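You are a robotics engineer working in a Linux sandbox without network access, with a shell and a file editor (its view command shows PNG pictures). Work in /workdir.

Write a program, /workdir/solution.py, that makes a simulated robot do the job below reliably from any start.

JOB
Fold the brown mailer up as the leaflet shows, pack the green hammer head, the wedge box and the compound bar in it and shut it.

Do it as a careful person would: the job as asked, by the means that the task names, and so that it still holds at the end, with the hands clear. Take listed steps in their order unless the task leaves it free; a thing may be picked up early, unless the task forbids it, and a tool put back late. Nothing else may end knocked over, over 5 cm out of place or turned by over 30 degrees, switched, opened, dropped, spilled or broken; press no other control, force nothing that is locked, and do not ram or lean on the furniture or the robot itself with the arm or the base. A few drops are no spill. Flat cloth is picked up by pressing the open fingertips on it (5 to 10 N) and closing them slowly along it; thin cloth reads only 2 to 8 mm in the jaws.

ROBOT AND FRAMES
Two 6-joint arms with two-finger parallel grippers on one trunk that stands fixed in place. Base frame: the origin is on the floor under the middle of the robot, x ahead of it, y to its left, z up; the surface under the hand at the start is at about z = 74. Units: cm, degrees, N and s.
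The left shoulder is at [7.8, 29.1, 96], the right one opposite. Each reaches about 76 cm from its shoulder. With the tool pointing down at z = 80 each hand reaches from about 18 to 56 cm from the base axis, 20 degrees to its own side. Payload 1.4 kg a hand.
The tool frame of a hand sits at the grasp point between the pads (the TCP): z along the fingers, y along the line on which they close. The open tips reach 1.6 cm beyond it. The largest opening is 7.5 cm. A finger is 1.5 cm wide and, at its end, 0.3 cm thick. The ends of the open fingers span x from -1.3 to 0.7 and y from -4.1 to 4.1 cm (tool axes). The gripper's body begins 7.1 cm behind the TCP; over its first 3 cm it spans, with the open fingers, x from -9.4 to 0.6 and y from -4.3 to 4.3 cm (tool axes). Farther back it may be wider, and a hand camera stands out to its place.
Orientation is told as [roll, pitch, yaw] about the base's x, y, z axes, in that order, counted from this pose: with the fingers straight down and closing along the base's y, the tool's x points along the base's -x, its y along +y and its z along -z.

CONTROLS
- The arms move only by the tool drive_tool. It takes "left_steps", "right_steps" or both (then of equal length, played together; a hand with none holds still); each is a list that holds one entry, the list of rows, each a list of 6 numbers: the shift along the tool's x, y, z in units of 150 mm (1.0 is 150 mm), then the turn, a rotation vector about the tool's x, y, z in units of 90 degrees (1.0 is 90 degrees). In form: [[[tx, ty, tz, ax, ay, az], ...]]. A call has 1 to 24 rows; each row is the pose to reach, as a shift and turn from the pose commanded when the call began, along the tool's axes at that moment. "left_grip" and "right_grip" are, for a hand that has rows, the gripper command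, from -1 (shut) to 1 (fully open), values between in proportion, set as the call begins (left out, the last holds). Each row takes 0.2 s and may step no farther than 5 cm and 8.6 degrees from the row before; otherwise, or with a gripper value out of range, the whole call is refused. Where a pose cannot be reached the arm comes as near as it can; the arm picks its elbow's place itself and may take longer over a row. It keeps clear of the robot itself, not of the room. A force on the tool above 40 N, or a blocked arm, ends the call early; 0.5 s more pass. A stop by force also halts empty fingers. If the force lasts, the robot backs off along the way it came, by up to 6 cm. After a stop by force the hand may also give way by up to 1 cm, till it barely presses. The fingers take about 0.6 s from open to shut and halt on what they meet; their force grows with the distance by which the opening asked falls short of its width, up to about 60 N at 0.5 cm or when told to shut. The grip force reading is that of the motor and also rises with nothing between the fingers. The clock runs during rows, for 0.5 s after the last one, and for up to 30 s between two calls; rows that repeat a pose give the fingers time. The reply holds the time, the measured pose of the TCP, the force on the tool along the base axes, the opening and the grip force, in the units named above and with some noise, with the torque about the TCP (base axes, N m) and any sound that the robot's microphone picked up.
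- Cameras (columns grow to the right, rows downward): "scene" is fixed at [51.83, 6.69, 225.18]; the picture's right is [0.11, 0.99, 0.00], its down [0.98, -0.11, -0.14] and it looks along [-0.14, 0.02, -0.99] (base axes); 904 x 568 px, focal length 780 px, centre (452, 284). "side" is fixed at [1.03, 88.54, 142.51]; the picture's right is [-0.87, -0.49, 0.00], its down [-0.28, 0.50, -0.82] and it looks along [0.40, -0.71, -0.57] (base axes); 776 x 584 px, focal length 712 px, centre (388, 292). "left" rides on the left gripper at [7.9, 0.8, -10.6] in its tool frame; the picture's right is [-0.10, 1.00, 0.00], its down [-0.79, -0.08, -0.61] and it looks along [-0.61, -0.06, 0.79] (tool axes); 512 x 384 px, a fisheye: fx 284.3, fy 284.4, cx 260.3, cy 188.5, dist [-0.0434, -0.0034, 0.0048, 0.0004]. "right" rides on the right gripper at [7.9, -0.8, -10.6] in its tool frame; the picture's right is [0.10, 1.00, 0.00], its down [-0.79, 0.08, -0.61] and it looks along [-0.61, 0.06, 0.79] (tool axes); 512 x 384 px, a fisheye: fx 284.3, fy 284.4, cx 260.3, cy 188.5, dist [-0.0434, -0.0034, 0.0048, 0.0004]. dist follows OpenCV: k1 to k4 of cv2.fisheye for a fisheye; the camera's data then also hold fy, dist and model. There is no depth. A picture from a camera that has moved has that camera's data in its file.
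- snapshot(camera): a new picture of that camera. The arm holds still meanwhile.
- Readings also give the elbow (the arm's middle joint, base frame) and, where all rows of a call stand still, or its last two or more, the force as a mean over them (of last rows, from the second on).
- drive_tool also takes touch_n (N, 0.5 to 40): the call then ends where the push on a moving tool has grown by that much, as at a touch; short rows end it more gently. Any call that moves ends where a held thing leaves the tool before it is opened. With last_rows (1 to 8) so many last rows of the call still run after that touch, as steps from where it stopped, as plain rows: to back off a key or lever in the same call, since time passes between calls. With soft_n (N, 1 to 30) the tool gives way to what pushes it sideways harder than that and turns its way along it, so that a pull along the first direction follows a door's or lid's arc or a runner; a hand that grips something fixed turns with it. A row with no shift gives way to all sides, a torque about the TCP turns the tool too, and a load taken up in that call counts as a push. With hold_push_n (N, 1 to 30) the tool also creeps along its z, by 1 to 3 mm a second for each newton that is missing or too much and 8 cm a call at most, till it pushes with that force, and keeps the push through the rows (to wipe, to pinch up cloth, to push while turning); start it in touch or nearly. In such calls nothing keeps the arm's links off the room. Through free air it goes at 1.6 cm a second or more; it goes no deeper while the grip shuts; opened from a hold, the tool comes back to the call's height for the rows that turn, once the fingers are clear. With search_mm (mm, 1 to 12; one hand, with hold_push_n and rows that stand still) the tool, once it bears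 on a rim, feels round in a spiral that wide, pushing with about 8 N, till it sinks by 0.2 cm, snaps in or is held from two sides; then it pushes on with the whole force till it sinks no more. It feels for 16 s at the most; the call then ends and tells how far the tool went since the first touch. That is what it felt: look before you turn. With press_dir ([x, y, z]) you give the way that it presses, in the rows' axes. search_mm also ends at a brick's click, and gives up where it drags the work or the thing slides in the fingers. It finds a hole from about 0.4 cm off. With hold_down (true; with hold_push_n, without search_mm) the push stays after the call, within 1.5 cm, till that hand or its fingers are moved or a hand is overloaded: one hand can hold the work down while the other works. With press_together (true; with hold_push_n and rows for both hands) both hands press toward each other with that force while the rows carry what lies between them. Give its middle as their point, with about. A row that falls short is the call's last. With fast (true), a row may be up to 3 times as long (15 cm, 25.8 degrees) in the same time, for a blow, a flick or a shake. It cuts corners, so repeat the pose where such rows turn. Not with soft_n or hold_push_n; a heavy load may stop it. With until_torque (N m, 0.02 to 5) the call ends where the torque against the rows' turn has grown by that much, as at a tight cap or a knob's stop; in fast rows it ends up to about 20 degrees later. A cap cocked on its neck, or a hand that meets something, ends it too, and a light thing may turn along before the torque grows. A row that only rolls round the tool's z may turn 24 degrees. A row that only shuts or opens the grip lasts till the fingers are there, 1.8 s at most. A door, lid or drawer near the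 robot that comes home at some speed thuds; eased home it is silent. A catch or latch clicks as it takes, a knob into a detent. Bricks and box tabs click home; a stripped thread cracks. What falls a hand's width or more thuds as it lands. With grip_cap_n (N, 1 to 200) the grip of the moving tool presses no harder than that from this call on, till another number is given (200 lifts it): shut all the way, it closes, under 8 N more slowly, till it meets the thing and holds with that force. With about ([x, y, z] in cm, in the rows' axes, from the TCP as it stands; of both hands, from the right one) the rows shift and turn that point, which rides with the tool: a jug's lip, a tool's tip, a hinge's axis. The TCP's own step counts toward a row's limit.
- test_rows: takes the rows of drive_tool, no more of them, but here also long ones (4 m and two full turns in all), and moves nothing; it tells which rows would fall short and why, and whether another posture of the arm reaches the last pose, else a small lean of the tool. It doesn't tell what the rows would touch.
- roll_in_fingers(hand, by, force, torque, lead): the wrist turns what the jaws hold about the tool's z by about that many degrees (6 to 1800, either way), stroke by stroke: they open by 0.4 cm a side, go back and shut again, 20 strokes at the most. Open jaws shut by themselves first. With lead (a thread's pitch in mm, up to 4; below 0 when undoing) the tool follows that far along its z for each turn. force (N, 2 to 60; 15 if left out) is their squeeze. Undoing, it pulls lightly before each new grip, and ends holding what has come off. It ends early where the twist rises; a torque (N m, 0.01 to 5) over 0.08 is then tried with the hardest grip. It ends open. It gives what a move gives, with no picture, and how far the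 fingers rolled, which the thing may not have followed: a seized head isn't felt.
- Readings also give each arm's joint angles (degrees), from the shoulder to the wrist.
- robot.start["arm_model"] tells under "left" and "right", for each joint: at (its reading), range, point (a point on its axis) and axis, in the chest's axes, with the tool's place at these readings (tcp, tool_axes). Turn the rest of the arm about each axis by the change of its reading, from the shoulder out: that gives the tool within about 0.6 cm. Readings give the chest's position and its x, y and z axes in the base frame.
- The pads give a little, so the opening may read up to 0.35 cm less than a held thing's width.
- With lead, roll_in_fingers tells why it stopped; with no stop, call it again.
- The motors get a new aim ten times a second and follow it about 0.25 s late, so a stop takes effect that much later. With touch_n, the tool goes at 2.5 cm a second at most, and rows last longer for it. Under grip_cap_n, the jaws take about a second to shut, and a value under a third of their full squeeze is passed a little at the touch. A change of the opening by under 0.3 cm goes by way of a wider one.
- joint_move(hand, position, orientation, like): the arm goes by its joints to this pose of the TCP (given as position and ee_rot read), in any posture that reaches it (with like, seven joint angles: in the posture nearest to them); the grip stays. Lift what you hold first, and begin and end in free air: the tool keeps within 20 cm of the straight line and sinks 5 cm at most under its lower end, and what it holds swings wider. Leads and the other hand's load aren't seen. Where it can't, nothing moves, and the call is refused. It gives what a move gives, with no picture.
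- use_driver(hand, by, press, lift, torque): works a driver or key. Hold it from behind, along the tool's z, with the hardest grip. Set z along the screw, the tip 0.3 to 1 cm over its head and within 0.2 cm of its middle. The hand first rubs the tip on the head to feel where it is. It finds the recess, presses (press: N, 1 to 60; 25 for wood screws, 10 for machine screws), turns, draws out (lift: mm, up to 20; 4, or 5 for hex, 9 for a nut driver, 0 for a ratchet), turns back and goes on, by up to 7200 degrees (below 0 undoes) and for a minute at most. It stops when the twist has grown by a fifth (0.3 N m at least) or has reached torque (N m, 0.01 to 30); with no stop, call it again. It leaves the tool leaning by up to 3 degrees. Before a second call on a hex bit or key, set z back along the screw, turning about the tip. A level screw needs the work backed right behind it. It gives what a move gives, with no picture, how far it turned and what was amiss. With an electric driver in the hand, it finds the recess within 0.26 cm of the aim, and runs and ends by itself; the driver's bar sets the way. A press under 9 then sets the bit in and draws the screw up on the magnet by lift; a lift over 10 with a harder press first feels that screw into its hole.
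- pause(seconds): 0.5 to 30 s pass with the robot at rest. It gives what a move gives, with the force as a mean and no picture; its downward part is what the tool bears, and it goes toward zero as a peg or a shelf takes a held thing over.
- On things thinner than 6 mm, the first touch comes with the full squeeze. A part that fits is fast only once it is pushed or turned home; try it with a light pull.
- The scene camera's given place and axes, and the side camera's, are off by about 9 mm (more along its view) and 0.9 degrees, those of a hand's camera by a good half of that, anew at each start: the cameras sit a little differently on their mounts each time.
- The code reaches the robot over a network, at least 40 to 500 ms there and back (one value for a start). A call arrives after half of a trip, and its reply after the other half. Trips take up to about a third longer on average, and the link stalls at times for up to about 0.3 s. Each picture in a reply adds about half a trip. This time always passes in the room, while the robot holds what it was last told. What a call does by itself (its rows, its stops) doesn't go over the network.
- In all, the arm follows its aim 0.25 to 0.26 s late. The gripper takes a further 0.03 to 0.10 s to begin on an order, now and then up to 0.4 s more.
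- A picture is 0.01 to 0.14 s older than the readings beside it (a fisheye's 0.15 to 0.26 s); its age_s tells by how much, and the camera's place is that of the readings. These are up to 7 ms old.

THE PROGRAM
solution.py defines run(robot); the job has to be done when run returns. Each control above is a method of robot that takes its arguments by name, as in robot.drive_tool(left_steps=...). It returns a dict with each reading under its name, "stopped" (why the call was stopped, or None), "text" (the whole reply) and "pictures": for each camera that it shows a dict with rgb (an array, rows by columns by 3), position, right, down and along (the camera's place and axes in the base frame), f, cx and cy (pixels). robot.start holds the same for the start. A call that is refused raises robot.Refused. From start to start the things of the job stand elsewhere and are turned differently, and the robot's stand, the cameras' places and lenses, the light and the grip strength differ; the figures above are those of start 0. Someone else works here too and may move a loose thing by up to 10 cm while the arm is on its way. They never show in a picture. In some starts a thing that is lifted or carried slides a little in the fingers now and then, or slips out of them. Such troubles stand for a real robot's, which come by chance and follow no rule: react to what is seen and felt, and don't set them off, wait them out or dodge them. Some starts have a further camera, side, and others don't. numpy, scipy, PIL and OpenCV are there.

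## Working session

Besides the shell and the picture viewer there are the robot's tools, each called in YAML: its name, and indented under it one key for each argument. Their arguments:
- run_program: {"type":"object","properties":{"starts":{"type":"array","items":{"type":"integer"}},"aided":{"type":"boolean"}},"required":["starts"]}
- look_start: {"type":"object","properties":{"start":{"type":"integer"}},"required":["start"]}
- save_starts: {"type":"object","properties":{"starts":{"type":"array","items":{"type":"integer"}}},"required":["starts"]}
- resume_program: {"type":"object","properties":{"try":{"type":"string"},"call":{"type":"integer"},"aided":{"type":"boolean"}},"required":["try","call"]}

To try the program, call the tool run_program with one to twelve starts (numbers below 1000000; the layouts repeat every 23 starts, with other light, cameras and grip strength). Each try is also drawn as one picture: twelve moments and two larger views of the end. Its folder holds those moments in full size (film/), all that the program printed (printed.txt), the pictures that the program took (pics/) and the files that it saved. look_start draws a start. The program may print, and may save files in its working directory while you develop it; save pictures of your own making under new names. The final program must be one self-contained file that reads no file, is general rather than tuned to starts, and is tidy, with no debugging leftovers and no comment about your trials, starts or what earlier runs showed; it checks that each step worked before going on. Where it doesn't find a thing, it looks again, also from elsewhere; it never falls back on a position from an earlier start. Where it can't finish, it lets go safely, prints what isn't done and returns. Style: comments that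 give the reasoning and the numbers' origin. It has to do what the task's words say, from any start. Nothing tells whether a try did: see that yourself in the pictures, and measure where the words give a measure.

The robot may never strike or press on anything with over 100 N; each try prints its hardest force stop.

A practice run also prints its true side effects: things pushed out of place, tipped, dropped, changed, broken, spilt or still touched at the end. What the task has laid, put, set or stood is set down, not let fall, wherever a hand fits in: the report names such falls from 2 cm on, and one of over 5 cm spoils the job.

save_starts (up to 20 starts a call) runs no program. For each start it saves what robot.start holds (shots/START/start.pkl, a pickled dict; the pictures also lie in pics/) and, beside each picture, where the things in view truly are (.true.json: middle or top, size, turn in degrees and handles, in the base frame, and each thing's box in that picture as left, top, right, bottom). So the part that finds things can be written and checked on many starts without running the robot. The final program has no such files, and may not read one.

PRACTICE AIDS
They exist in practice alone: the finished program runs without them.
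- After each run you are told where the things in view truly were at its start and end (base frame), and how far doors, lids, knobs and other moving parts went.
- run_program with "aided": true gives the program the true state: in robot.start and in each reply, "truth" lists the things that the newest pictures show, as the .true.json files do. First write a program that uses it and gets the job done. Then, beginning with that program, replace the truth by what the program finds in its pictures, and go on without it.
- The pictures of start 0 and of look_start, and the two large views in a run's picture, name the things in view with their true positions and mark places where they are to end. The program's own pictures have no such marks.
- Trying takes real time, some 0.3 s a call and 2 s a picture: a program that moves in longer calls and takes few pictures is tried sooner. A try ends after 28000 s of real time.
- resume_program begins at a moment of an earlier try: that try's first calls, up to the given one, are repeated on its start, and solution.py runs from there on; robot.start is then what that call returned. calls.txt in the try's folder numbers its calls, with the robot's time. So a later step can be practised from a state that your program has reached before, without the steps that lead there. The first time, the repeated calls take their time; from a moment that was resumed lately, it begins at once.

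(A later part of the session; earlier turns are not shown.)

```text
truly, at the start (base frame, cm): brown mailer middle [32.6, 18.2, 74.1], turned -125.0 degrees; green hammer head middle [46.8, 49.6, 75.1], turned -29.0 degrees; brown mailer inside top [32.9, 18.0, 74.3], turned -125.0 degrees; wedge box middle [27.3, -20.2, 74.9], turned -135.0 degrees; compound bar middle [56.7, -9.2, 74.9], turned -151.0 degrees; brown mailer right back ear middle [33.0, 2.4, 74.1], turned to 0.0 degrees (shut 90.0, open 0.0); brown mailer left front ear middle [32.1, 34.0, 74.1], turned to -0.0 degrees (shut 90.0, open 0.0); brown mailer right wall top middle [22.7, 3.9, 74.1], turned to 0.0 degrees (shut 90.0, open 0.0); brown mailer right inner wall middle [20.6, 0.9, 74.1], turned to 0.0 degrees (shut 90.0, open 0.0); brown mailer right outer wall middle [24.8, 6.9, 74.1], turned to 0.0 degrees (shut 90.0, open 0.0); brown mailer front wall middle [24.8, 23.6, 74.1], turned to 0.0 degrees (shut 90.0, open 0.0); brown mailer left outer wall middle [40.4, 29.5, 74.1], turned to 0.0 degrees (shut 90.0, open 0.0); brown mailer left wall top middle [42.5, 32.5, 74.1], turned to 0.0 degrees (shut 90.0, open 0.0); brown mailer right lid wing middle [41.5, -2.2, 74.1], turned to 0.0 degrees (shut 90.0, open 0.0); brown mailer left inner wall middle [44.5, 35.5, 74.1], turned to 0.0 degrees (shut 90.0, open 0.0); brown mailer left back ear middle [47.5, 23.4, 74.1], turned to 0.0 degrees (shut 90.0, open 0.0)
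truly, at the end (base frame, cm): brown mailer right wall top middle [38.0, -10.5, 80.9], turned to 81.7 degrees (shut 90.0, open 0.0); brown mailer left wall top middle [38.0, 9.6, 80.9], turned to 82.1 degrees (shut 90.0, open 0.0); brown mailer right front ear middle [34.4, -10.5, 77.5], turned to 89.5 degrees (shut 90.0, open 0.0); brown mailer right outer wall middle [38.0, -10.8, 77.5], turned to 89.6 degrees (shut 90.0, open 0.0); brown mailer right inner wall middle [38.0, -10.1, 77.6], turned to 97.6 degrees (shut 90.0, open 0.0); brown mailer left front ear middle [34.4, 9.6, 77.5], turned to 89.5 degrees (shut 90.0, open 0.0); brown mailer left outer wall middle [38.0, 9.9, 77.5], turned to 89.6 degrees (shut 90.0, open 0.0); brown mailer left inner wall middle [38.0, 9.2, 77.6], turned to 97.2 degrees (shut 90.0, open 0.0); brown mailer left lid wing middle [38.1, 8.6, 78.1], turned to 93.0 degrees (shut 90.0, open 0.0); brown mailer lid middle [38.0, -0.5, 80.6], turned to 91.1 degrees (shut 90.0, open 0.0); brown mailer front wall middle [31.7, -0.4, 77.5], turned to 86.6 degrees (shut 90.0, open 0.0); brown mailer tuck flap middle [32.1, -0.4, 77.4], turned to 88.5 degrees (shut 90.0, open 0.0); brown mailer back wall middle [44.1, -0.5, 77.5], turned to 91.1 degrees (shut 90.0, open 0.0)
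truly, parts that move: brown mailer right back ear turns from 90 (shut) to 0 (open) degrees: 0 at the start, -7.7 to 142.7 on the way, 89.6 at the end; brown mailer left front ear turns from 90 (shut) to 0 (open) degrees: -0 at the start, -3.7 to 153.9 on the way, 89.5 at the end; brown mailer right wall top turns from 90 (shut) to 0 (open) degrees: 0 at the start, -0.1 to 98.9 on the way, 81.7 at the end; brown mailer right inner wall turns from 90 (shut) to 0 (open) degrees: 0 at the start, 0 to 101.8 on the way, 97.6 at the end; brown mailer right outer wall turns from 90 (shut) to 0 (open) degrees: 0 at the start, 0 to 90.4 on the way, 89.6 at the end; brown mailer front wall turns from 90 (shut) to 0 (open) degrees: 0 at the start, 0 to 139.2 on the way, 86.6 at the end; brown mailer left outer wall turns from 90 (shut) to 0 (open) degrees: 0 at the start, -0.1 to 90.4 on the way, 89.6 at the end; brown mailer left wall top turns from 90 (shut) to 0 (open) degrees: 0 at the start, -0.1 to 97.9 on the way, 82.1 at the end
The mailer is folded, packed and shut.

start 621: the program ran to its end; ended at 859 s after 629 calls; force stops 0; side effects: none; picture: runs/106_start621/film.png
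truly, at the start (base frame, cm): brown mailer middle [31.3, 12.7, 74.1], turned -129.0 degrees; green hammer head middle [29.9, 43.0, 75.1], turned 113.0 degrees; brown mailer inside top [31.7, 12.5, 74.3], turned -129.0 degrees; wedge box middle [34.5, -12.6, 74.9], turned -58.0 degrees; compound bar middle [36.4, -35.3, 74.9], turned -57.0 degrees; brown mailer right back ear middle [30.6, -3.1, 74.1], turned to 0.0 degrees (shut 90.0, open 0.0); brown mailer left outer wall middle [39.9, 23.4, 74.1], turned to 0.0 degrees (shut 90.0, open 0.0); brown mailer left front ear middle [32.1, 28.5, 74.1], turned to -0.0 degrees (shut 90.0, open 0.0); brown mailer right wall top middle [20.4, -0.8, 74.1], turned to 0.0 degrees (shut 90.0, open 0.0); brown mailer front wall middle [24.0, 18.7, 74.1], turned to 0.0 degrees (shut 90.0, open 0.0); brown mailer right outer wall middle [22.7, 2.0, 74.1], turned to 0.0 degrees (shut 90.0, open 0.0); brown mailer right inner wall middle [18.1, -3.6, 74.1], turned to 0.0 degrees (shut 90.0, open 0.0); brown mailer left wall top middle [42.3, 26.2, 74.1], turned to 0.0 degrees (shut 90.0, open 0.0); brown mailer right lid wing middle [38.7, -8.3, 74.1], turned to 0.0 degrees (shut 90.0, open 0.0); brown mailer left inner wall middle [44.5, 29.1, 74.1], turned to 0.0 degrees (shut 90.0, open 0.0); brown mailer left back ear middle [46.6, 16.7, 74.1], turned to 0.0 degrees (shut 90.0, open 0.0)
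truly, at the end (base frame, cm): brown mailer middle [38.4, 1.6, 74.1], turned -88.0 degrees; green hammer head middle [37.4, 6.4, 75.4], turned 91.0 degrees; brown mailer inside top [38.8, 1.6, 74.3], turned -88.0 degrees; wedge box middle [38.9, 2.0, 75.2], turned -177.0 degrees; compound bar middle [39.6, -2.9, 75.2], turned 1.0 degrees; brown mailer left wall top middle [38.0, 11.6, 80.9], turned to 81.6 degrees (shut 90.0, open 0.0); brown mailer right wall top middle [38.9, -8.5, 80.9], turned to 81.7 degrees (shut 90.0, open 0.0); brown mailer left outer wall middle [38.0, 11.9, 77.5], turned to 89.6 degrees (shut 90.0, open 0.0); brown mailer left front ear middle [34.5, 11.4, 77.5], turned to 89.5 degrees (shut 90.0, open 0.0); brown mailer left inner wall middle [38.1, 11.2, 77.6], turned to 97.7 degrees (shut 90.0, open 0.0); brown mailer left lid wing middle [38.1, 10.7, 78.1], turned to 90.2 degrees (shut 90.0, open 0.0); brown mailer right front ear middle [35.3, -8.6, 77.5], turned to 89.5 degrees (shut 90.0, open 0.0); brown mailer right outer wall middle [38.9, -8.8, 77.5], turned to 89.6 degrees (shut 90.0, open 0.0); brown mailer left back ear middle [41.4, 11.7, 77.3], turned to 89.6 degrees (shut 90.0, open 0.0); brown mailer right inner wall middle [38.8, -8.1, 77.6], turned to 97.6 degrees (shut 90.0, open 0.0); brown mailer right lid wing middle [38.9, -7.6, 78.1], turned to 91.2 degrees (shut 90.0, open 0.0)
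truly, parts that move: brown mailer right back ear turns from 90 (shut) to 0 (open) degrees: 0 at the start, -10.9 to 143.3 on the way, 89.5 at the end; brown mailer left outer wall turns from 90 (shut) to 0 (open) degrees: 0 at the start, -0.1 to 90.4 on the way, 89.6 at the end; brown mailer left front ear turns from 90 (shut) to 0 (open) degrees: -0 at the start, -3.8 to 150.5 on the way, 89.5 at the end; brown mailer right wall top turns from 90 (shut) to 0 (open) degrees: 0 at the start, -0.1 to 99.1 on the way, 81.7 at the end; brown mailer front wall turns from 90 (shut) to 0 (open) degrees: 0 at the start, 0 to 139.3 on the way, 86.6 at the end; brown mailer right outer wall turns from 90 (shut) to 0 (open) degrees: 0 at the start, -0.1 to 90.4 on the way, 89.6 at the end; brown mailer right inner wall turns from 90 (shut) to 0 (open) degrees: 0 at the start, 0 to 101.8 on the way, 97.6 at the end; brown mailer left wall top turns from 90 (shut) to 0 (open) degrees: 0 at the start, -0.1 to 98 on the way, 81.6 at the end
The mailer is folded, packed and shut.

start 622: the program ran to its end; ended at 925 s after 661 calls; force stops 0; side effects: none; picture: runs/106_start622/film.png
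truly, at the start (base frame, cm): brown mailer middle [46.7, -17.4, 74.1], turned -21.0 degrees; green hammer head middle [33.3, 12.6, 75.1], turned -33.0 degrees; brown mailer inside top [46.9, -17.0, 74.3], turned -21.0 degrees; wedge box middle [31.7, -34.7, 74.9], turned 81.0 degrees; compound bar middle [39.8, -48.7, 74.9], turned -13.0 degrees; brown mailer left inner wall middle [27.1, -10.0, 74.1], turned to 0.0 degrees (shut 90.0, open 0.0); brown mailer left wall top middle [30.4, -11.2, 74.1], turned to 0.0 degrees (shut 90.0, open 0.0); brown mailer left front ear middle [31.5, -21.6, 74.1], turned to -0.0 degrees (shut 90.0, open 0.0); brown mailer left back ear middle [38.1, -4.1, 74.1], turned to 0.0 degrees (shut 90.0, open 0.0); brown mailer left outer wall middle [33.9, -12.5, 74.1], turned to 0.0 degrees (shut 90.0, open 0.0); brown mailer front wall middle [43.4, -26.2, 74.1], turned to 0.0 degrees (shut 90.0, open 0.0); brown mailer left lid wing middle [42.4, 4.5, 74.1], turned to 0.0 degrees (shut 90.0, open 0.0); brown mailer back wall middle [50.1, -8.4, 74.1], turned to -0.0 degrees (shut 90.0, open 0.0); brown mailer right front ear middle [55.4, -30.6, 74.1], turned to -0.0 degrees (shut 90.0, open 0.0); brown mailer lid middle [53.4, 0.3, 74.1], turned to -0.0 degrees (shut 90.0, open 0.0); brown mailer tuck flap middle [56.5, 8.7, 74.1], turned to -0.0 degrees (shut 90.0, open 0.0)
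truly, at the end (base frame, cm): brown mailer right wall top middle [37.5, -11.1, 80.9], turned to 81.2 degrees (shut 90.0, open 0.0); brown mailer left wall top middle [37.8, 8.9, 80.9], turned to 81.3 degrees (shut 90.0, open 0.0); brown mailer right outer wall middle [37.5, -11.5, 77.5], turned to 89.7 degrees (shut 90.0, open 0.0); brown mailer right inner wall middle [37.5, -10.8, 77.7], turned to 98.1 degrees (shut 90.0, open 0.0); brown mailer left front ear middle [34.2, 8.9, 77.5], turned to 89.5 degrees (shut 90.0, open 0.0); brown mailer left outer wall middle [37.8, 9.2, 77.5], turned to 89.6 degrees (shut 90.0, open 0.0); brown mailer left inner wall middle [37.8, 8.5, 77.7], turned to 98.0 degrees (shut 90.0, open 0.0); brown mailer lid middle [37.7, -1.1, 80.6], turned to 91.1 degrees (shut 90.0, open 0.0); brown mailer front wall middle [31.3, -1.0, 77.5], turned to 86.9 degrees (shut 90.0, open 0.0); brown mailer tuck flap middle [31.8, -1.0, 77.4], turned to 88.5 degrees (shut 90.0, open 0.0); brown mailer back wall middle [43.7, -1.2, 77.5], turned to 91.1 degrees (shut 90.0, open 0.0)
truly, parts that move: brown mailer left inner wall turns from 90 (shut) to 0 (open) degrees: 0 at the start, 0 to 103.3 on the way, 98 at the end; brown mailer left wall top turns from 90 (shut) to 0 (open) degrees: 0 at the start, 0 to 96.2 on the way, 81.3 at the end; brown mailer left front ear turns from 90 (shut) to 0 (open) degrees: -0 at the start, -3.8 to 153 on the way, 89.5 at the end; brown mailer left back ear turns from 90 (shut) to 0 (open) degrees: 0 at the start, -11.7 to 142.9 on the way, 89.6 at the end; brown mailer left outer wall turns from 90 (shut) to 0 (open) degrees: 0 at the start, -0.1 to 90.4 on the way, 89.6 at the end; brown mailer front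 wall turns from 90 (shut) to 0 (open) degrees: 0 at the start, 0 to 139.5 on the way, 86.9 at the end; brown mailer left lid wing turns from 90 (shut) to 0 (open) degrees: 0 at the start, 0 to 172 on the way, 99.9 at the end; brown mailer back wall turns from 90 (shut) to 0 (open) degrees: -0 at the start, -0.1 to 142.3 on the way, 91.1 at the end
The mailer is folded, packed and shut.
```

```bash
cd /workdir && python3 /tmp/chk2.py 106
```

```text
(no output)
```

View /workdir/v/chk.png

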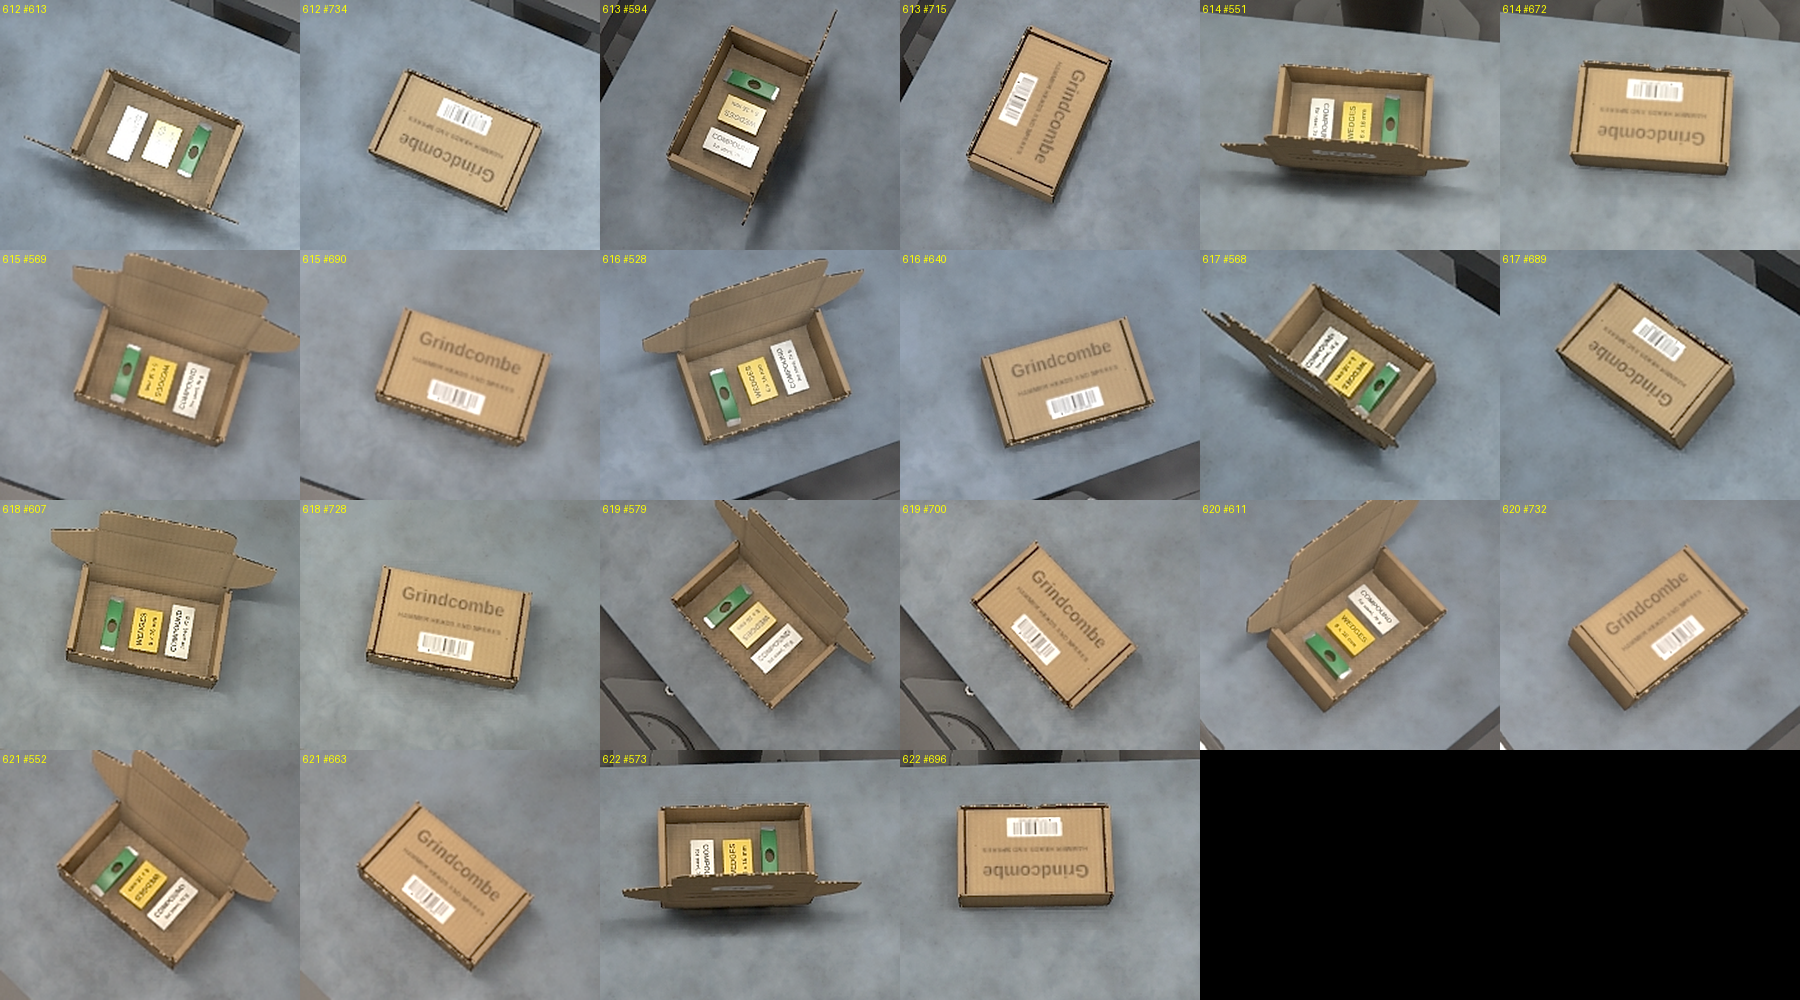

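```bash
cd /workdir && for r in runs/105_start* runs/106_start*; do echo -n "$r side=$(ls $r/pics | grep -c side.png) ; "; done; echo; cat noside.py; ls runs/105_start604; grep -n -i -E "stop|force" runs/105_start604/calls.txt | head -20; head -5 runs/105_start604/calls.txt
```

```text
runs/105_start600 side=50 ; runs/105_start601 side=45 ; runs/105_start602 side=45 ; runs/105_start603 side=48 ; runs/105_start604 side=46 ; runs/105_start605 side=45 ; runs/105_start606 side=47 ; runs/105_start607 side=46 ; runs/105_start608 side=14 ; runs/105_start609 side=46 ; runs/105_start610 side=47 ; runs/105_start611 side=43 ; runs/106_start612 side=49 ; runs/106_start613 side=46 ; runs/106_start614 side=44 ; runs/106_start615 side=45 ; runs/106_start616 side=9 ; runs/106_start617 side=46 ; runs/106_start618 side=48 ; runs/106_start619 side=47 ; runs/106_start620 side=46 ; runs/106_start621 side=11 ; runs/106_start622 side=45 ; 
import sys
s=open('solution.py').read()
a='[name for name in pictures if name not in SIGN]';assert a in s;s=s.replace(a,'["scene"]')
if len(sys.argv)>1:
    a='((0, 0), (-20, 0), (0, 20), (0, -20))';assert a in s;s=s.replace(a,'(((0, 20), (0, -20), (0, 0)) if name == "wedge box" else ((0, -20), (0, 20), (0, 0)))')
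open('solution.py','w').write(s)
calls.txt
film
film.png
pics
printed.txt
solution.py
1 1.4 s joint_move
2 2.7 s joint_move
3 2.8 s snapshot
4 2.9 s snapshot
5 3.1 s snapshot
```

```bash
cd /workdir && grep -n "self.cameras\|self.fixed\|\.cams" solution.py | head -40; ls runs/105_start608/pics | sort -n | tr '\n' ' '; echo; cat runs/105_start604/printed.txt
```

```text
806:        self.fixed = [name for name in pictures if name not in SIGN]
934:        views = self.shoot(*self.fixed, *SIGN)
961:                             for some in (views[:len(self.fixed)], self.shoot(*self.fixed)))
998:        views = self.shoot(*(name for name in self.fixed if name in self.trusted), *idle)
1105:            yield self.shoot(*self.fixed, *SIGN)
000_left.json 000_left.png 000_right.json 000_right.png 000_scene.json 000_scene.png 000_side.json 000_side.png 003_scene.json 003_scene.png 004_side.json 004_side.png 005_left.json 005_left.png 006_right.json 006_right.png 008_left.json 008_left.png 010_left.json 010_left.png 013_left.json 013_left.png 015_left.json 015_left.png 018_left.json 018_left.png 020_left.json 020_left.png 022_left.json 022_left.png 025_left.json 025_left.png 027_left.json 027_left.png 029_left.json 029_left.png 033_right.json 033_right.png 035_right.json 035_right.png 037_right.json 037_right.png 040_right.json 040_right.png 042_right.json 042_right.png 045_right.json 045_right.png 047_right.json 047_right.png 049_right.json 049_right.png 051_right.json 051_right.png 054_right.json 054_right.png 056_scene.json 056_scene.png 057_side.json 057_side.png 058_scene.json 058_scene.png 059_side.json 059_side.png 060_left.json 060_left.png 061_right.json 061_right.png 063_left.json 063_left.png 065_left.json 065_left.png 068_left.json 068_left.png 070_left.json 070_left.png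 073_left.json 073_left.png 075_left.json 075_left.png 077_left.json 077_left.png 080_left.json 080_left.png 082_left.json 082_left.png 084_left.json 084_left.png 088_right.json 088_right.png 090_right.json 090_right.png 092_right.json 092_right.png 095_right.json 095_right.png 097_right.json 097_right.png 100_right.json 100_right.png 102_right.json 102_right.png 104_right.json 104_right.png 107_right.json 107_right.png 109_right.json 109_right.png 111_scene.json 111_scene.png 112_side.json 112_side.png 116_left.json 116_left.png 119_left.json 119_left.png 131_scene.json 131_scene.png 132_side.json 132_side.png 133_left.json 133_left.png 134_right.json 134_right.png 137_right.json 137_right.png 148_scene.json 148_scene.png 149_side.json 149_side.png 150_left.json 150_left.png 151_right.json 151_right.png 154_right.json 154_right.png 165_scene.json 165_scene.png 166_side.json 166_side.png 167_left.json 167_left.png 168_right.json 168_right.png 169_scene.json 169_scene.png 170_side.json 170_side.png 171_left.json 171_left.png 172_right.json 172_right.png 175_right.json 175_right.png 186_scene.json 186_scene.png 187_side.json 187_side.png 188_left.json 188_left.png 189_right.json 189_right.png 198_scene.json 198_scene.png 199_side.json 199_side.png 200_left.json 200_left.png 201_right.json 201_right.png 202_scene.json 202_scene.png 203_side.json 203_side.png 204_left.json 204_left.png 205_right.json 205_right.png 206_scene.json 206_scene.png 207_side.json 207_side.png 208_left.json 208_left.png 209_right.json 209_right.png 211_left.json 211_left.png 213_left.json 213_left.png 215_left.json 215_left.png 217_left.json 217_left.png 221_right.json 221_right.png 223_right.json 223_right.png 225_right.json 225_right.png 227_right.json 227_right.png 230_scene.json 230_scene.png 231_side.json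 231_side.png 247_scene.json 247_scene.png 248_left.json 248_left.png 249_right.json 249_right.png 267_scene.json 267_scene.png 268_left.json 268_left.png 269_right.json 269_right.png 284_scene.json 284_scene.png 285_left.json 285_left.png 286_right.json 286_right.png 293_scene.json 293_scene.png 294_right.json 294_right.png 302_scene.json 302_scene.png 303_left.json 303_left.png 313_scene.json 313_scene.png 314_left.json 314_left.png 336_scene.json 336_scene.png 337_left.json 337_left.png 338_right.json 338_right.png 348_scene.json 348_scene.png 349_left.json 349_left.png 350_right.json 350_right.png 357_scene.json 357_scene.png 358_left.json 358_left.png 389_scene.json 389_scene.png 390_left.json 390_left.png 394_scene.json 394_scene.png 395_left.json 395_left.png 396_right.json 396_right.png 403_scene.json 403_scene.png 404_right.json 404_right.png 435_scene.json 435_scene.png 436_right.json 436_right.png 439_scene.json 439_scene.png 440_right.json 440_right.png 458_scene.json 458_scene.png 459_left.json 459_left.png 478_scene.json 478_scene.png 479_left.json 479_left.png 499_scene.json 499_scene.png 500_right.json 500_right.png 504_scene.json 504_scene.png 505_left.json 505_left.png 506_right.json 506_right.png 515_scene.json 515_scene.png 516_left.json 516_left.png 547_scene.json 547_scene.png 548_left.json 548_left.png 552_scene.json 552_scene.png 553_left.json 553_left.png 554_right.json 554_right.png 557_left.json 557_left.png 567_left.json 567_left.png 570_scene.json 570_scene.png 571_left.json 571_left.png 572_right.json 572_right.png 575_right.json 575_right.png 585_right.json 585_right.png 588_scene.json 588_scene.png 589_left.json 589_left.png 590_right.json 590_right.png 593_right.json 593_right.png 603_right.json 603_right.png 606_scene.json 606_scene.png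 607_left.json 607_left.png 608_right.json 608_right.png 615_scene.json 615_scene.png 616_left.json 616_left.png 627_scene.json 627_scene.png 628_left.json 628_left.png 639_scene.json 639_scene.png 640_left.json 640_left.png 644_scene.json 644_scene.png 645_left.json 645_left.png 646_right.json 646_right.png 653_scene.json 653_scene.png 654_right.json 654_right.png 662_scene.json 662_scene.png 663_right.json 663_right.png 674_scene.json 674_scene.png 675_right.json 675_right.png 677_scene.json 677_scene.png 678_right.json 678_right.png 689_scene.json 689_scene.png 690_left.json 690_left.png 691_right.json 691_right.png 717_scene.json 717_scene.png 718_left.json 718_left.png 719_right.json 719_right.png 
Trouble with the step 'clear the green hammer head away': the fingers closed to 0.0 cm on the green hammer head.
The mailer is folded, packed and shut.
```

```bash
cd /workdir && sed -n 1,140p solution.py
```

```text
"""Fold the brown mailer, pack the hammer head, the wedge box and the compound bar in it, and shut it.

1. The flat blank serves as a target on which arms and cameras are calibrated.
2. The three things are set aside, and the blank is slid to where both hands reach all of it.
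3. It is folded in the leaflet's order: front and back wall up, ears in, sides up and rolled in till they click.
4. The things are set down inside; wings and tuck flap are folded, and the lid is shut.

After each step a model of the hinged card is fitted to new pictures, and a step that fell short is done again.
Units are cm, degrees and N, with moments in N cm. Orientations are matrices whose columns are the axes.
"""

import re
from collections import namedtuple
from contextlib import suppress
from functools import cached_property
from itertools import product

import cv2
import numpy as np
from numpy.linalg import norm
from scipy import ndimage
from scipy.spatial.distance import cdist
from scipy.spatial.transform import Rotation

# ---- Geometry and kinematics -----------------------------------------------------------------------------------------

# Unit vectors. In the box's frame, u runs along the front wall and v from the front wall to the back wall.
U, V, UP = np.eye(3)
ZERO = np.zeros(3)
RAD = np.pi / 180

# The nominal height of the bench; what it is off by goes into the calibration of the arms and cameras.
TABLE = 74.0
OTHER = {"left": "right", "right": "left"}

# The tool's axes (as columns) at roll = pitch = yaw = 0.
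DOWN = np.diag([-1.0, 1.0, -1.0])
SIGN = {"left": 1.0, "right": -1.0}

# The arms' geometry, here and in chain() and joints_for(), is that of the robot's arm model: where the first axis
# stands, the ranges of the six joints, and the angles at which chain() lists their axes.
FOOT = {hand: np.array([6, 30 * s, 91.9]) for hand, s in SIGN.items()}
Q_LOW = np.array([-148.0, -88, 2, -88, 2, -118])
Q_HIGH = np.array([173.0, 118, 175, 88, 178, 118])
Q_HOME = np.array([0.0, 0, 90, 0, 90, 0])


def vec(*parts):
    return np.array(parts, float)


def unit(v):
    return v / norm(v)


def sin(degrees):
    return np.sin(degrees * RAD)


def cos(degrees):
    return np.cos(degrees * RAD)


def wrap(degrees):
    return (degrees + 180) % 360 - 180


def heading(v):
    return np.degrees(np.arctan2(v[1], v[0]))


def spin(rotation):
    """The matrix of a rotation vector in degrees."""
    return cv2.Rodrigues(np.asarray(rotation, float) * RAD)[0]


def turn(axis, degrees):
    return spin(np.multiply(axis, degrees))


def rotvec(R):
    return Rotation.from_matrix(R).as_rotvec(degrees=True)


def midway(a, b, t):
    """The pose at share t of the way from pose a to pose b."""
    return a[0] + t * (b[0] - a[0]), spin(rotvec(b[1] @ a[1].T) * t) @ a[1]


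def from_rpy(rpy):
    return Rotation.from_euler("xyz", rpy, degrees=True).as_matrix() @ DOWN


def to_rpy(R):
    return Rotation.from_matrix(R @ DOWN).as_euler("xyz", degrees=True)


def stages(first, last, step):
    """Even steps of at most `step`, after `first` and up to `last`."""
    return np.linspace(first, last, int(abs(last - first) / step + 0.99) + 1)[1:]


def blend(x, table):
    """Interpolate in a table {x: values}."""
    values = np.array(list(table.values()), float)
    return np.apply_along_axis(lambda column: np.interp(x, list(table), column), 0, values)


def grip(side=0, front=0, camera=-90, swing=0):
    """Tool axes in the box's frame. With the fingers down, the hand camera points to the heading `camera` (-90: the
    jaws close along u; 0: along v). The wrist then leans out along u by `side` and toward the front by `front`, and
    all of it swings toward the front about the vertical by `swing`."""
    return turn(UP, -swing) @ turn(U, front) @ turn(V, side) @ turn(UP, camera - 180) @ DOWN


def mirrored(hand, axes, yaw=-90):
    """Base axes for a grip() that is meant for the right hand; the left hand takes its mirror image."""
    return turn(UP, yaw) * [-SIGN[hand], 1, 1] @ axes * [1, -SIGN[hand], 1]


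def chain(hand, q):
    """Forward kinematics: the TCP, the tool's axes, and a point on each joint's axis with its direction."""
    s = SIGN[hand]
    y = 30 * s
    points = np.array([[6, y, 91.9], [8, y, 96], [8, y, 122.4], [32.5, y, 128.4], [39.9, y, 128.4], [43.43, y, 128.4]])
    axes = np.array([[0, 0, -s], [0, 1, 0], [0, 1, 0], [0, 1, 0], [0, 0, s], [-s, 0, 0]])
    R, t = np.eye(3), np.zeros(3)
    P, A = [], []
    for p, a, d in zip(points, axes, np.asarray(q) - Q_HOME):
        P.append(R @ p + t)
        A.append(R @ a)
        r = turn(a, d)
        t = t + R @ (p - r @ p)
        R = R @ r
    return R @ [56.53, y, 124.0] + t, R @ np.array([[0, 0, 1.0], [0, 1, 0], [-1, 0, 0]]), np.array(P), np.array(A)


def joints_for(hand, p, R):
    """Inverse kinematics, elbow up; None beyond reach. Joints 2 to 4 are parallel, so the wrist's centre gives the
    arm's plane, the tool's axes give the wrist angles, and a triangle of upper arm and forearm is left."""
```

```bash
cd /workdir && python3 noside.py && diff solution.py final3.py
```

```text
806c806
<         self.fixed = ["scene"]
---
>         self.fixed = [name for name in pictures if name not in SIGN]
```

run_program:
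  starts: [700,702,704,706,708,710,712,713,714,716,718,720]

```text
start 700: the program ran to its end; ended at 708 s after 626 calls; force stops 0; side effects: none; picture: runs/107_start700/film.png
truly, at the start (base frame, cm): brown mailer middle [45.4, -4.0, 74.1], turned -86.0 degrees; green hammer head middle [52.4, 30.5, 75.1], turned -176.0 degrees; brown mailer inside top [45.8, -4.0, 74.3], turned -86.0 degrees; wedge box middle [43.5, -36.4, 74.9], turned -125.0 degrees; compound bar middle [70.1, -34.7, 74.9], turned -15.0 degrees; brown mailer left front ear middle [35.1, 8.0, 74.1], turned to -0.0 degrees (shut 90.0, open 0.0); brown mailer front wall middle [36.0, -4.7, 74.1], turned to 0.0 degrees (shut 90.0, open 0.0); brown mailer left outer wall middle [44.4, 9.6, 74.1], turned to 0.0 degrees (shut 90.0, open 0.0); brown mailer left wall top middle [44.1, 13.3, 74.1], turned to 0.0 degrees (shut 90.0, open 0.0); brown mailer left inner wall middle [43.9, 16.9, 74.1], turned to 0.0 degrees (shut 90.0, open 0.0); brown mailer right front ear middle [37.0, -17.4, 74.1], turned to -0.0 degrees (shut 90.0, open 0.0); brown mailer left back ear middle [53.8, 9.4, 74.1], turned to 0.0 degrees (shut 90.0, open 0.0); brown mailer back wall middle [54.9, -3.3, 74.1], turned to -0.0 degrees (shut 90.0, open 0.0); brown mailer right outer wall middle [46.5, -17.7, 74.1], turned to 0.0 degrees (shut 90.0, open 0.0); brown mailer right wall top middle [46.7, -21.4, 74.1], turned to 0.0 degrees (shut 90.0, open 0.0); brown mailer right inner wall middle [47.0, -25.0, 74.1], turned to 0.0 degrees (shut 90.0, open 0.0)
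truly, at the end (base frame, cm): brown mailer middle [37.6, -1.2, 74.1], turned -90.0 degrees; green hammer head middle [36.6, 3.9, 75.4], turned -91.0 degrees; brown mailer inside top [38.0, -1.2, 74.3], turned -90.0 degrees; compound bar middle [38.2, -5.5, 75.2], turned -1.0 degrees; brown mailer right wall top middle [37.6, -11.2, 80.9], turned to 82.0 degrees (shut 90.0, open 0.0); brown mailer left wall top middle [37.7, 8.9, 80.9], turned to 80.9 degrees (shut 90.0, open 0.0); brown mailer right front ear middle [34.0, -11.2, 77.6], turned to 89.5 degrees (shut 90.0, open 0.0); brown mailer right outer wall middle [37.6, -11.5, 77.5], turned to 89.6 degrees (shut 90.0, open 0.0); brown mailer right inner wall middle [37.6, -10.8, 77.6], turned to 97.3 degrees (shut 90.0, open 0.0); brown mailer right lid wing middle [37.6, -10.3, 78.1], turned to 90.4 degrees (shut 90.0, open 0.0); brown mailer right back ear middle [40.9, -11.2, 77.3], turned to 89.6 degrees (shut 90.0, open 0.0); brown mailer left front ear middle [34.1, 8.9, 77.6], turned to 89.5 degrees (shut 90.0, open 0.0); brown mailer left outer wall middle [37.7, 9.2, 77.5], turned to 89.7 degrees (shut 90.0, open 0.0); brown mailer left inner wall middle [37.7, 8.5, 77.7], turned to 98.4 degrees (shut 90.0, open 0.0); brown mailer left lid wing middle [37.7, 7.9, 78.1], turned to 92.6 degrees (shut 90.0, open 0.0); brown mailer left back ear middle [41.0, 8.8, 77.3], turned to 89.6 degrees (shut 90.0, open 0.0)
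truly, parts that move: brown mailer left front ear turns from 90 (shut) to 0 (open) degrees: -0 at the start, -3.7 to 149 on the way, 89.5 at the end; brown mailer front wall turns from 90 (shut) to 0 (open) degrees: 0 at the start, 0 to 139.3 on the way, 86.1 at the end; brown mailer left outer wall turns from 90 (shut) to 0 (open) degrees: 0 at the start, -0.1 to 90.4 on the way, 89.7 at the end; brown mailer left wall top turns from 90 (shut) to 0 (open) degrees: 0 at the start, -0.2 to 96.7 on the way, 80.9 at the end; brown mailer left inner wall turns from 90 (shut) to 0 (open) degrees: 0 at the start, 0 to 110.3 on the way, 98.4 at the end; brown mailer right front ear turns from 90 (shut) to 0 (open) degrees: -0 at the start, -3.7 to 152.1 on the way, 89.5 at the end; brown mailer left back ear turns from 90 (shut) to 0 (open) degrees: 0 at the start, -9.8 to 141.8 on the way, 89.6 at the end; brown mailer back wall turns from 90 (shut) to 0 (open) degrees: -0 at the start, -0.1 to 141.5 on the way, 91.1 at the end
Trouble with the step 'clear the wedge box away': stopped in row 10 (right hand): the held thing left the tool; the commanded pose is now the measured one.
Trouble with the step 'clear the compound bar away': stopped in row 14 (right hand): the held thing left the tool; the commanded pose is now the measured one.
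The mailer is folded, packed and shut.

start 702: the program ran to its end; ended at 1067 s after 666 calls; force stops 0; side effects: none; picture: runs/107_start702/film.png
truly, at the start (base frame, cm): brown mailer middle [36.8, 13.2, 74.1], turned 79.0 degrees; green hammer head middle [41.1, 40.8, 75.1], turned -73.0 degrees; brown mailer inside top [36.4, 13.3, 74.3], turned 79.0 degrees; wedge box middle [52.0, -25.3, 74.9], turned 179.0 degrees; compound bar middle [39.1, -31.3, 74.9], turned 20.0 degrees; brown mailer back wall middle [27.4, 15.0, 74.1], turned to -0.0 degrees (shut 90.0, open 0.0); brown mailer right outer wall middle [39.4, 26.7, 74.1], turned to 0.0 degrees (shut 90.0, open 0.0); brown mailer right back ear middle [30.0, 27.5, 74.1], turned to 0.0 degrees (shut 90.0, open 0.0); brown mailer right wall top middle [40.1, 30.3, 74.1], turned to 0.0 degrees (shut 90.0, open 0.0); brown mailer front wall middle [46.1, 11.4, 74.1], turned to 0.0 degrees (shut 90.0, open 0.0); brown mailer right front ear middle [48.4, 23.9, 74.1], turned to -0.0 degrees (shut 90.0, open 0.0); brown mailer lid middle [18.3, 16.8, 74.1], turned to -0.0 degrees (shut 90.0, open 0.0); brown mailer right inner wall middle [40.8, 33.8, 74.1], turned to 0.0 degrees (shut 90.0, open 0.0); brown mailer right lid wing middle [20.4, 28.3, 74.1], turned to 0.0 degrees (shut 90.0, open 0.0); brown mailer left back ear middle [25.1, 2.5, 74.1], turned to 0.0 degrees (shut 90.0, open 0.0); brown mailer left inner wall middle [32.7, -7.4, 74.1], turned to 0.0 degrees (shut 90.0, open 0.0)
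truly, at the end (base frame, cm): brown mailer middle [37.5, -0.7, 74.1], turned -90.0 degrees; green hammer head middle [37.1, 4.3, 75.4], turned -90.0 degrees; brown mailer inside top [37.9, -0.7, 74.3], turned -90.0 degrees; compound bar middle [37.9, -5.3, 75.2], turned 1.0 degrees; brown mailer right wall top middle [37.5, -10.7, 80.9], turned to 82.0 degrees (shut 90.0, open 0.0); brown mailer left wall top middle [37.4, 9.3, 80.9], turned to 81.6 degrees (shut 90.0, open 0.0); brown mailer right front ear middle [33.9, -10.7, 77.5], turned to 89.5 degrees (shut 90.0, open 0.0); brown mailer right outer wall middle [37.5, -11.0, 77.5], turned to 89.6 degrees (shut 90.0, open 0.0); brown mailer right inner wall middle [37.5, -10.3, 77.6], turned to 97.3 degrees (shut 90.0, open 0.0); brown mailer right lid wing middle [37.6, -9.6, 78.1], turned to 97.5 degrees (shut 90.0, open 0.0); brown mailer left outer wall middle [37.4, 9.7, 77.5], turned to 89.6 degrees (shut 90.0, open 0.0); brown mailer left front ear middle [33.8, 9.3, 77.5], turned to 89.5 degrees (shut 90.0, open 0.0); brown mailer right back ear middle [40.8, -10.7, 77.3], turned to 89.6 degrees (shut 90.0, open 0.0); brown mailer left inner wall middle [37.4, 9.0, 77.7], turned to 97.8 degrees (shut 90.0, open 0.0); brown mailer left lid wing middle [37.5, 8.2, 78.1], turned to 97.6 degrees (shut 90.0, open 0.0); brown mailer left back ear middle [40.7, 9.3, 77.3], turned to 89.6 degrees (shut 90.0, open 0.0)
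truly, parts that move: brown mailer back wall turns from 90 (shut) to 0 (open) degrees: -0 at the start, -0.1 to 143 on the way, 91.1 at the end; brown mailer right outer wall turns from 90 (shut) to 0 (open) degrees: 0 at the start, 0 to 90.4 on the way, 89.6 at the end; brown mailer right back ear turns from 90 (shut) to 0 (open) degrees: 0 at the start, -13.3 to 142.1 on the way, 89.6 at the end; brown mailer right wall top turns from 90 (shut) to 0 (open) degrees: 0 at the start, -0.3 to 100.1 on the way, 82 at the end; brown mailer front wall turns from 90 (shut) to 0 (open) degrees: 0 at the start, 0 to 139.3 on the way, 86.6 at the end; brown mailer right front ear turns from 90 (shut) to 0 (open) degrees: -0 at the start, -3.8 to 153.5 on the way, 89.5 at the end; brown mailer lid turns from 90 (shut) to 0 (open) degrees: -0 at the start, -2.1 to 91.1 on the way, 91.1 at the end; brown mailer right inner wall turns from 90 (shut) to 0 (open) degrees: 0 at the start, 0 to 109 on the way, 97.3 at the end
Trouble with the step 'clear the compound bar away': the fingers closed to 0.0 cm on the compound bar.
The mailer is folded, packed and shut.

start 704: the program ran to its end; ended at 817 s after 631 calls; force stops 0; side effects: none; picture: runs/107_start704/film.png
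truly, at the start (base frame, cm): brown mailer middle [32.9, 4.4, 74.1], turned -115.0 degrees; green hammer head middle [46.6, 39.5, 75.1], turned 157.0 degrees; brown mailer inside top [33.2, 4.2, 74.3], turned -115.0 degrees; wedge box middle [31.4, -31.2, 74.9], turned -168.0 degrees; compound bar middle [42.0, -30.1, 74.9], turned 36.0 degrees; brown mailer left outer wall middle [38.7, 16.8, 74.1], turned to 0.0 degrees (shut 90.0, open 0.0); brown mailer left wall top middle [40.2, 20.2, 74.1], turned to 0.0 degrees (shut 90.0, open 0.0); brown mailer left front ear middle [29.8, 19.9, 74.1], turned to -0.0 degrees (shut 90.0, open 0.0); brown mailer left inner wall middle [41.7, 23.5, 74.1], turned to 0.0 degrees (shut 90.0, open 0.0); brown mailer left back ear middle [46.7, 12.0, 74.1], turned to 0.0 degrees (shut 90.0, open 0.0); brown mailer right wall top middle [25.5, -11.4, 74.1], turned to 0.0 degrees (shut 90.0, open 0.0); brown mailer right inner wall middle [24.0, -14.6, 74.1], turned to 0.0 degrees (shut 90.0, open 0.0); brown mailer front wall middle [24.3, 8.4, 74.1], turned to 0.0 degrees (shut 90.0, open 0.0); brown mailer right back ear middle [36.0, -11.1, 74.1], turned to 0.0 degrees (shut 90.0, open 0.0); brown mailer right outer wall middle [27.1, -8.0, 74.1], turned to 0.0 degrees (shut 90.0, open 0.0); brown mailer back wall middle [41.5, 0.4, 74.1], turned to -0.0 degrees (shut 90.0, open 0.0)
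truly, at the end (base frame, cm): brown mailer middle [38.2, -1.2, 74.1], turned -90.0 degrees; green hammer head middle [37.6, 3.7, 75.4], turned 89.0 degrees; brown mailer inside top [38.6, -1.2, 74.3], turned -90.0 degrees; wedge box middle [38.0, -1.1, 75.2], turned 180.0 degrees; compound bar middle [38.3, -6.2, 75.2], turned -1.0 degrees; brown mailer right wall top middle [38.1, -11.2, 80.9], turned to 83.4 degrees (shut 90.0, open 0.0); brown mailer left wall top middle [38.3, 8.8, 80.9], turned to 81.6 degrees (shut 90.0, open 0.0); brown mailer right front ear middle [34.5, -11.2, 77.5], turned to 89.5 degrees (shut 90.0, open 0.0); brown mailer right outer wall middle [38.1, -11.5, 77.5], turned to 89.6 degrees (shut 90.0, open 0.0); brown mailer right inner wall middle [38.1, -10.8, 77.6], turned to 95.9 degrees (shut 90.0, open 0.0); brown mailer right lid wing middle [38.2, -10.3, 78.1], turned to 91.0 degrees (shut 90.0, open 0.0); brown mailer left front ear middle [34.7, 8.9, 77.5], turned to 89.5 degrees (shut 90.0, open 0.0); brown mailer left outer wall middle [38.3, 9.2, 77.5], turned to 89.6 degrees (shut 90.0, open 0.0); brown mailer right back ear middle [41.4, -11.2, 77.3], turned to 89.6 degrees (shut 90.0, open 0.0); brown mailer left inner wall middle [38.3, 8.5, 77.7], turned to 97.7 degrees (shut 90.0, open 0.0); brown mailer left back ear middle [41.6, 8.8, 77.3], turned to 89.6 degrees (shut 90.0, open 0.0)
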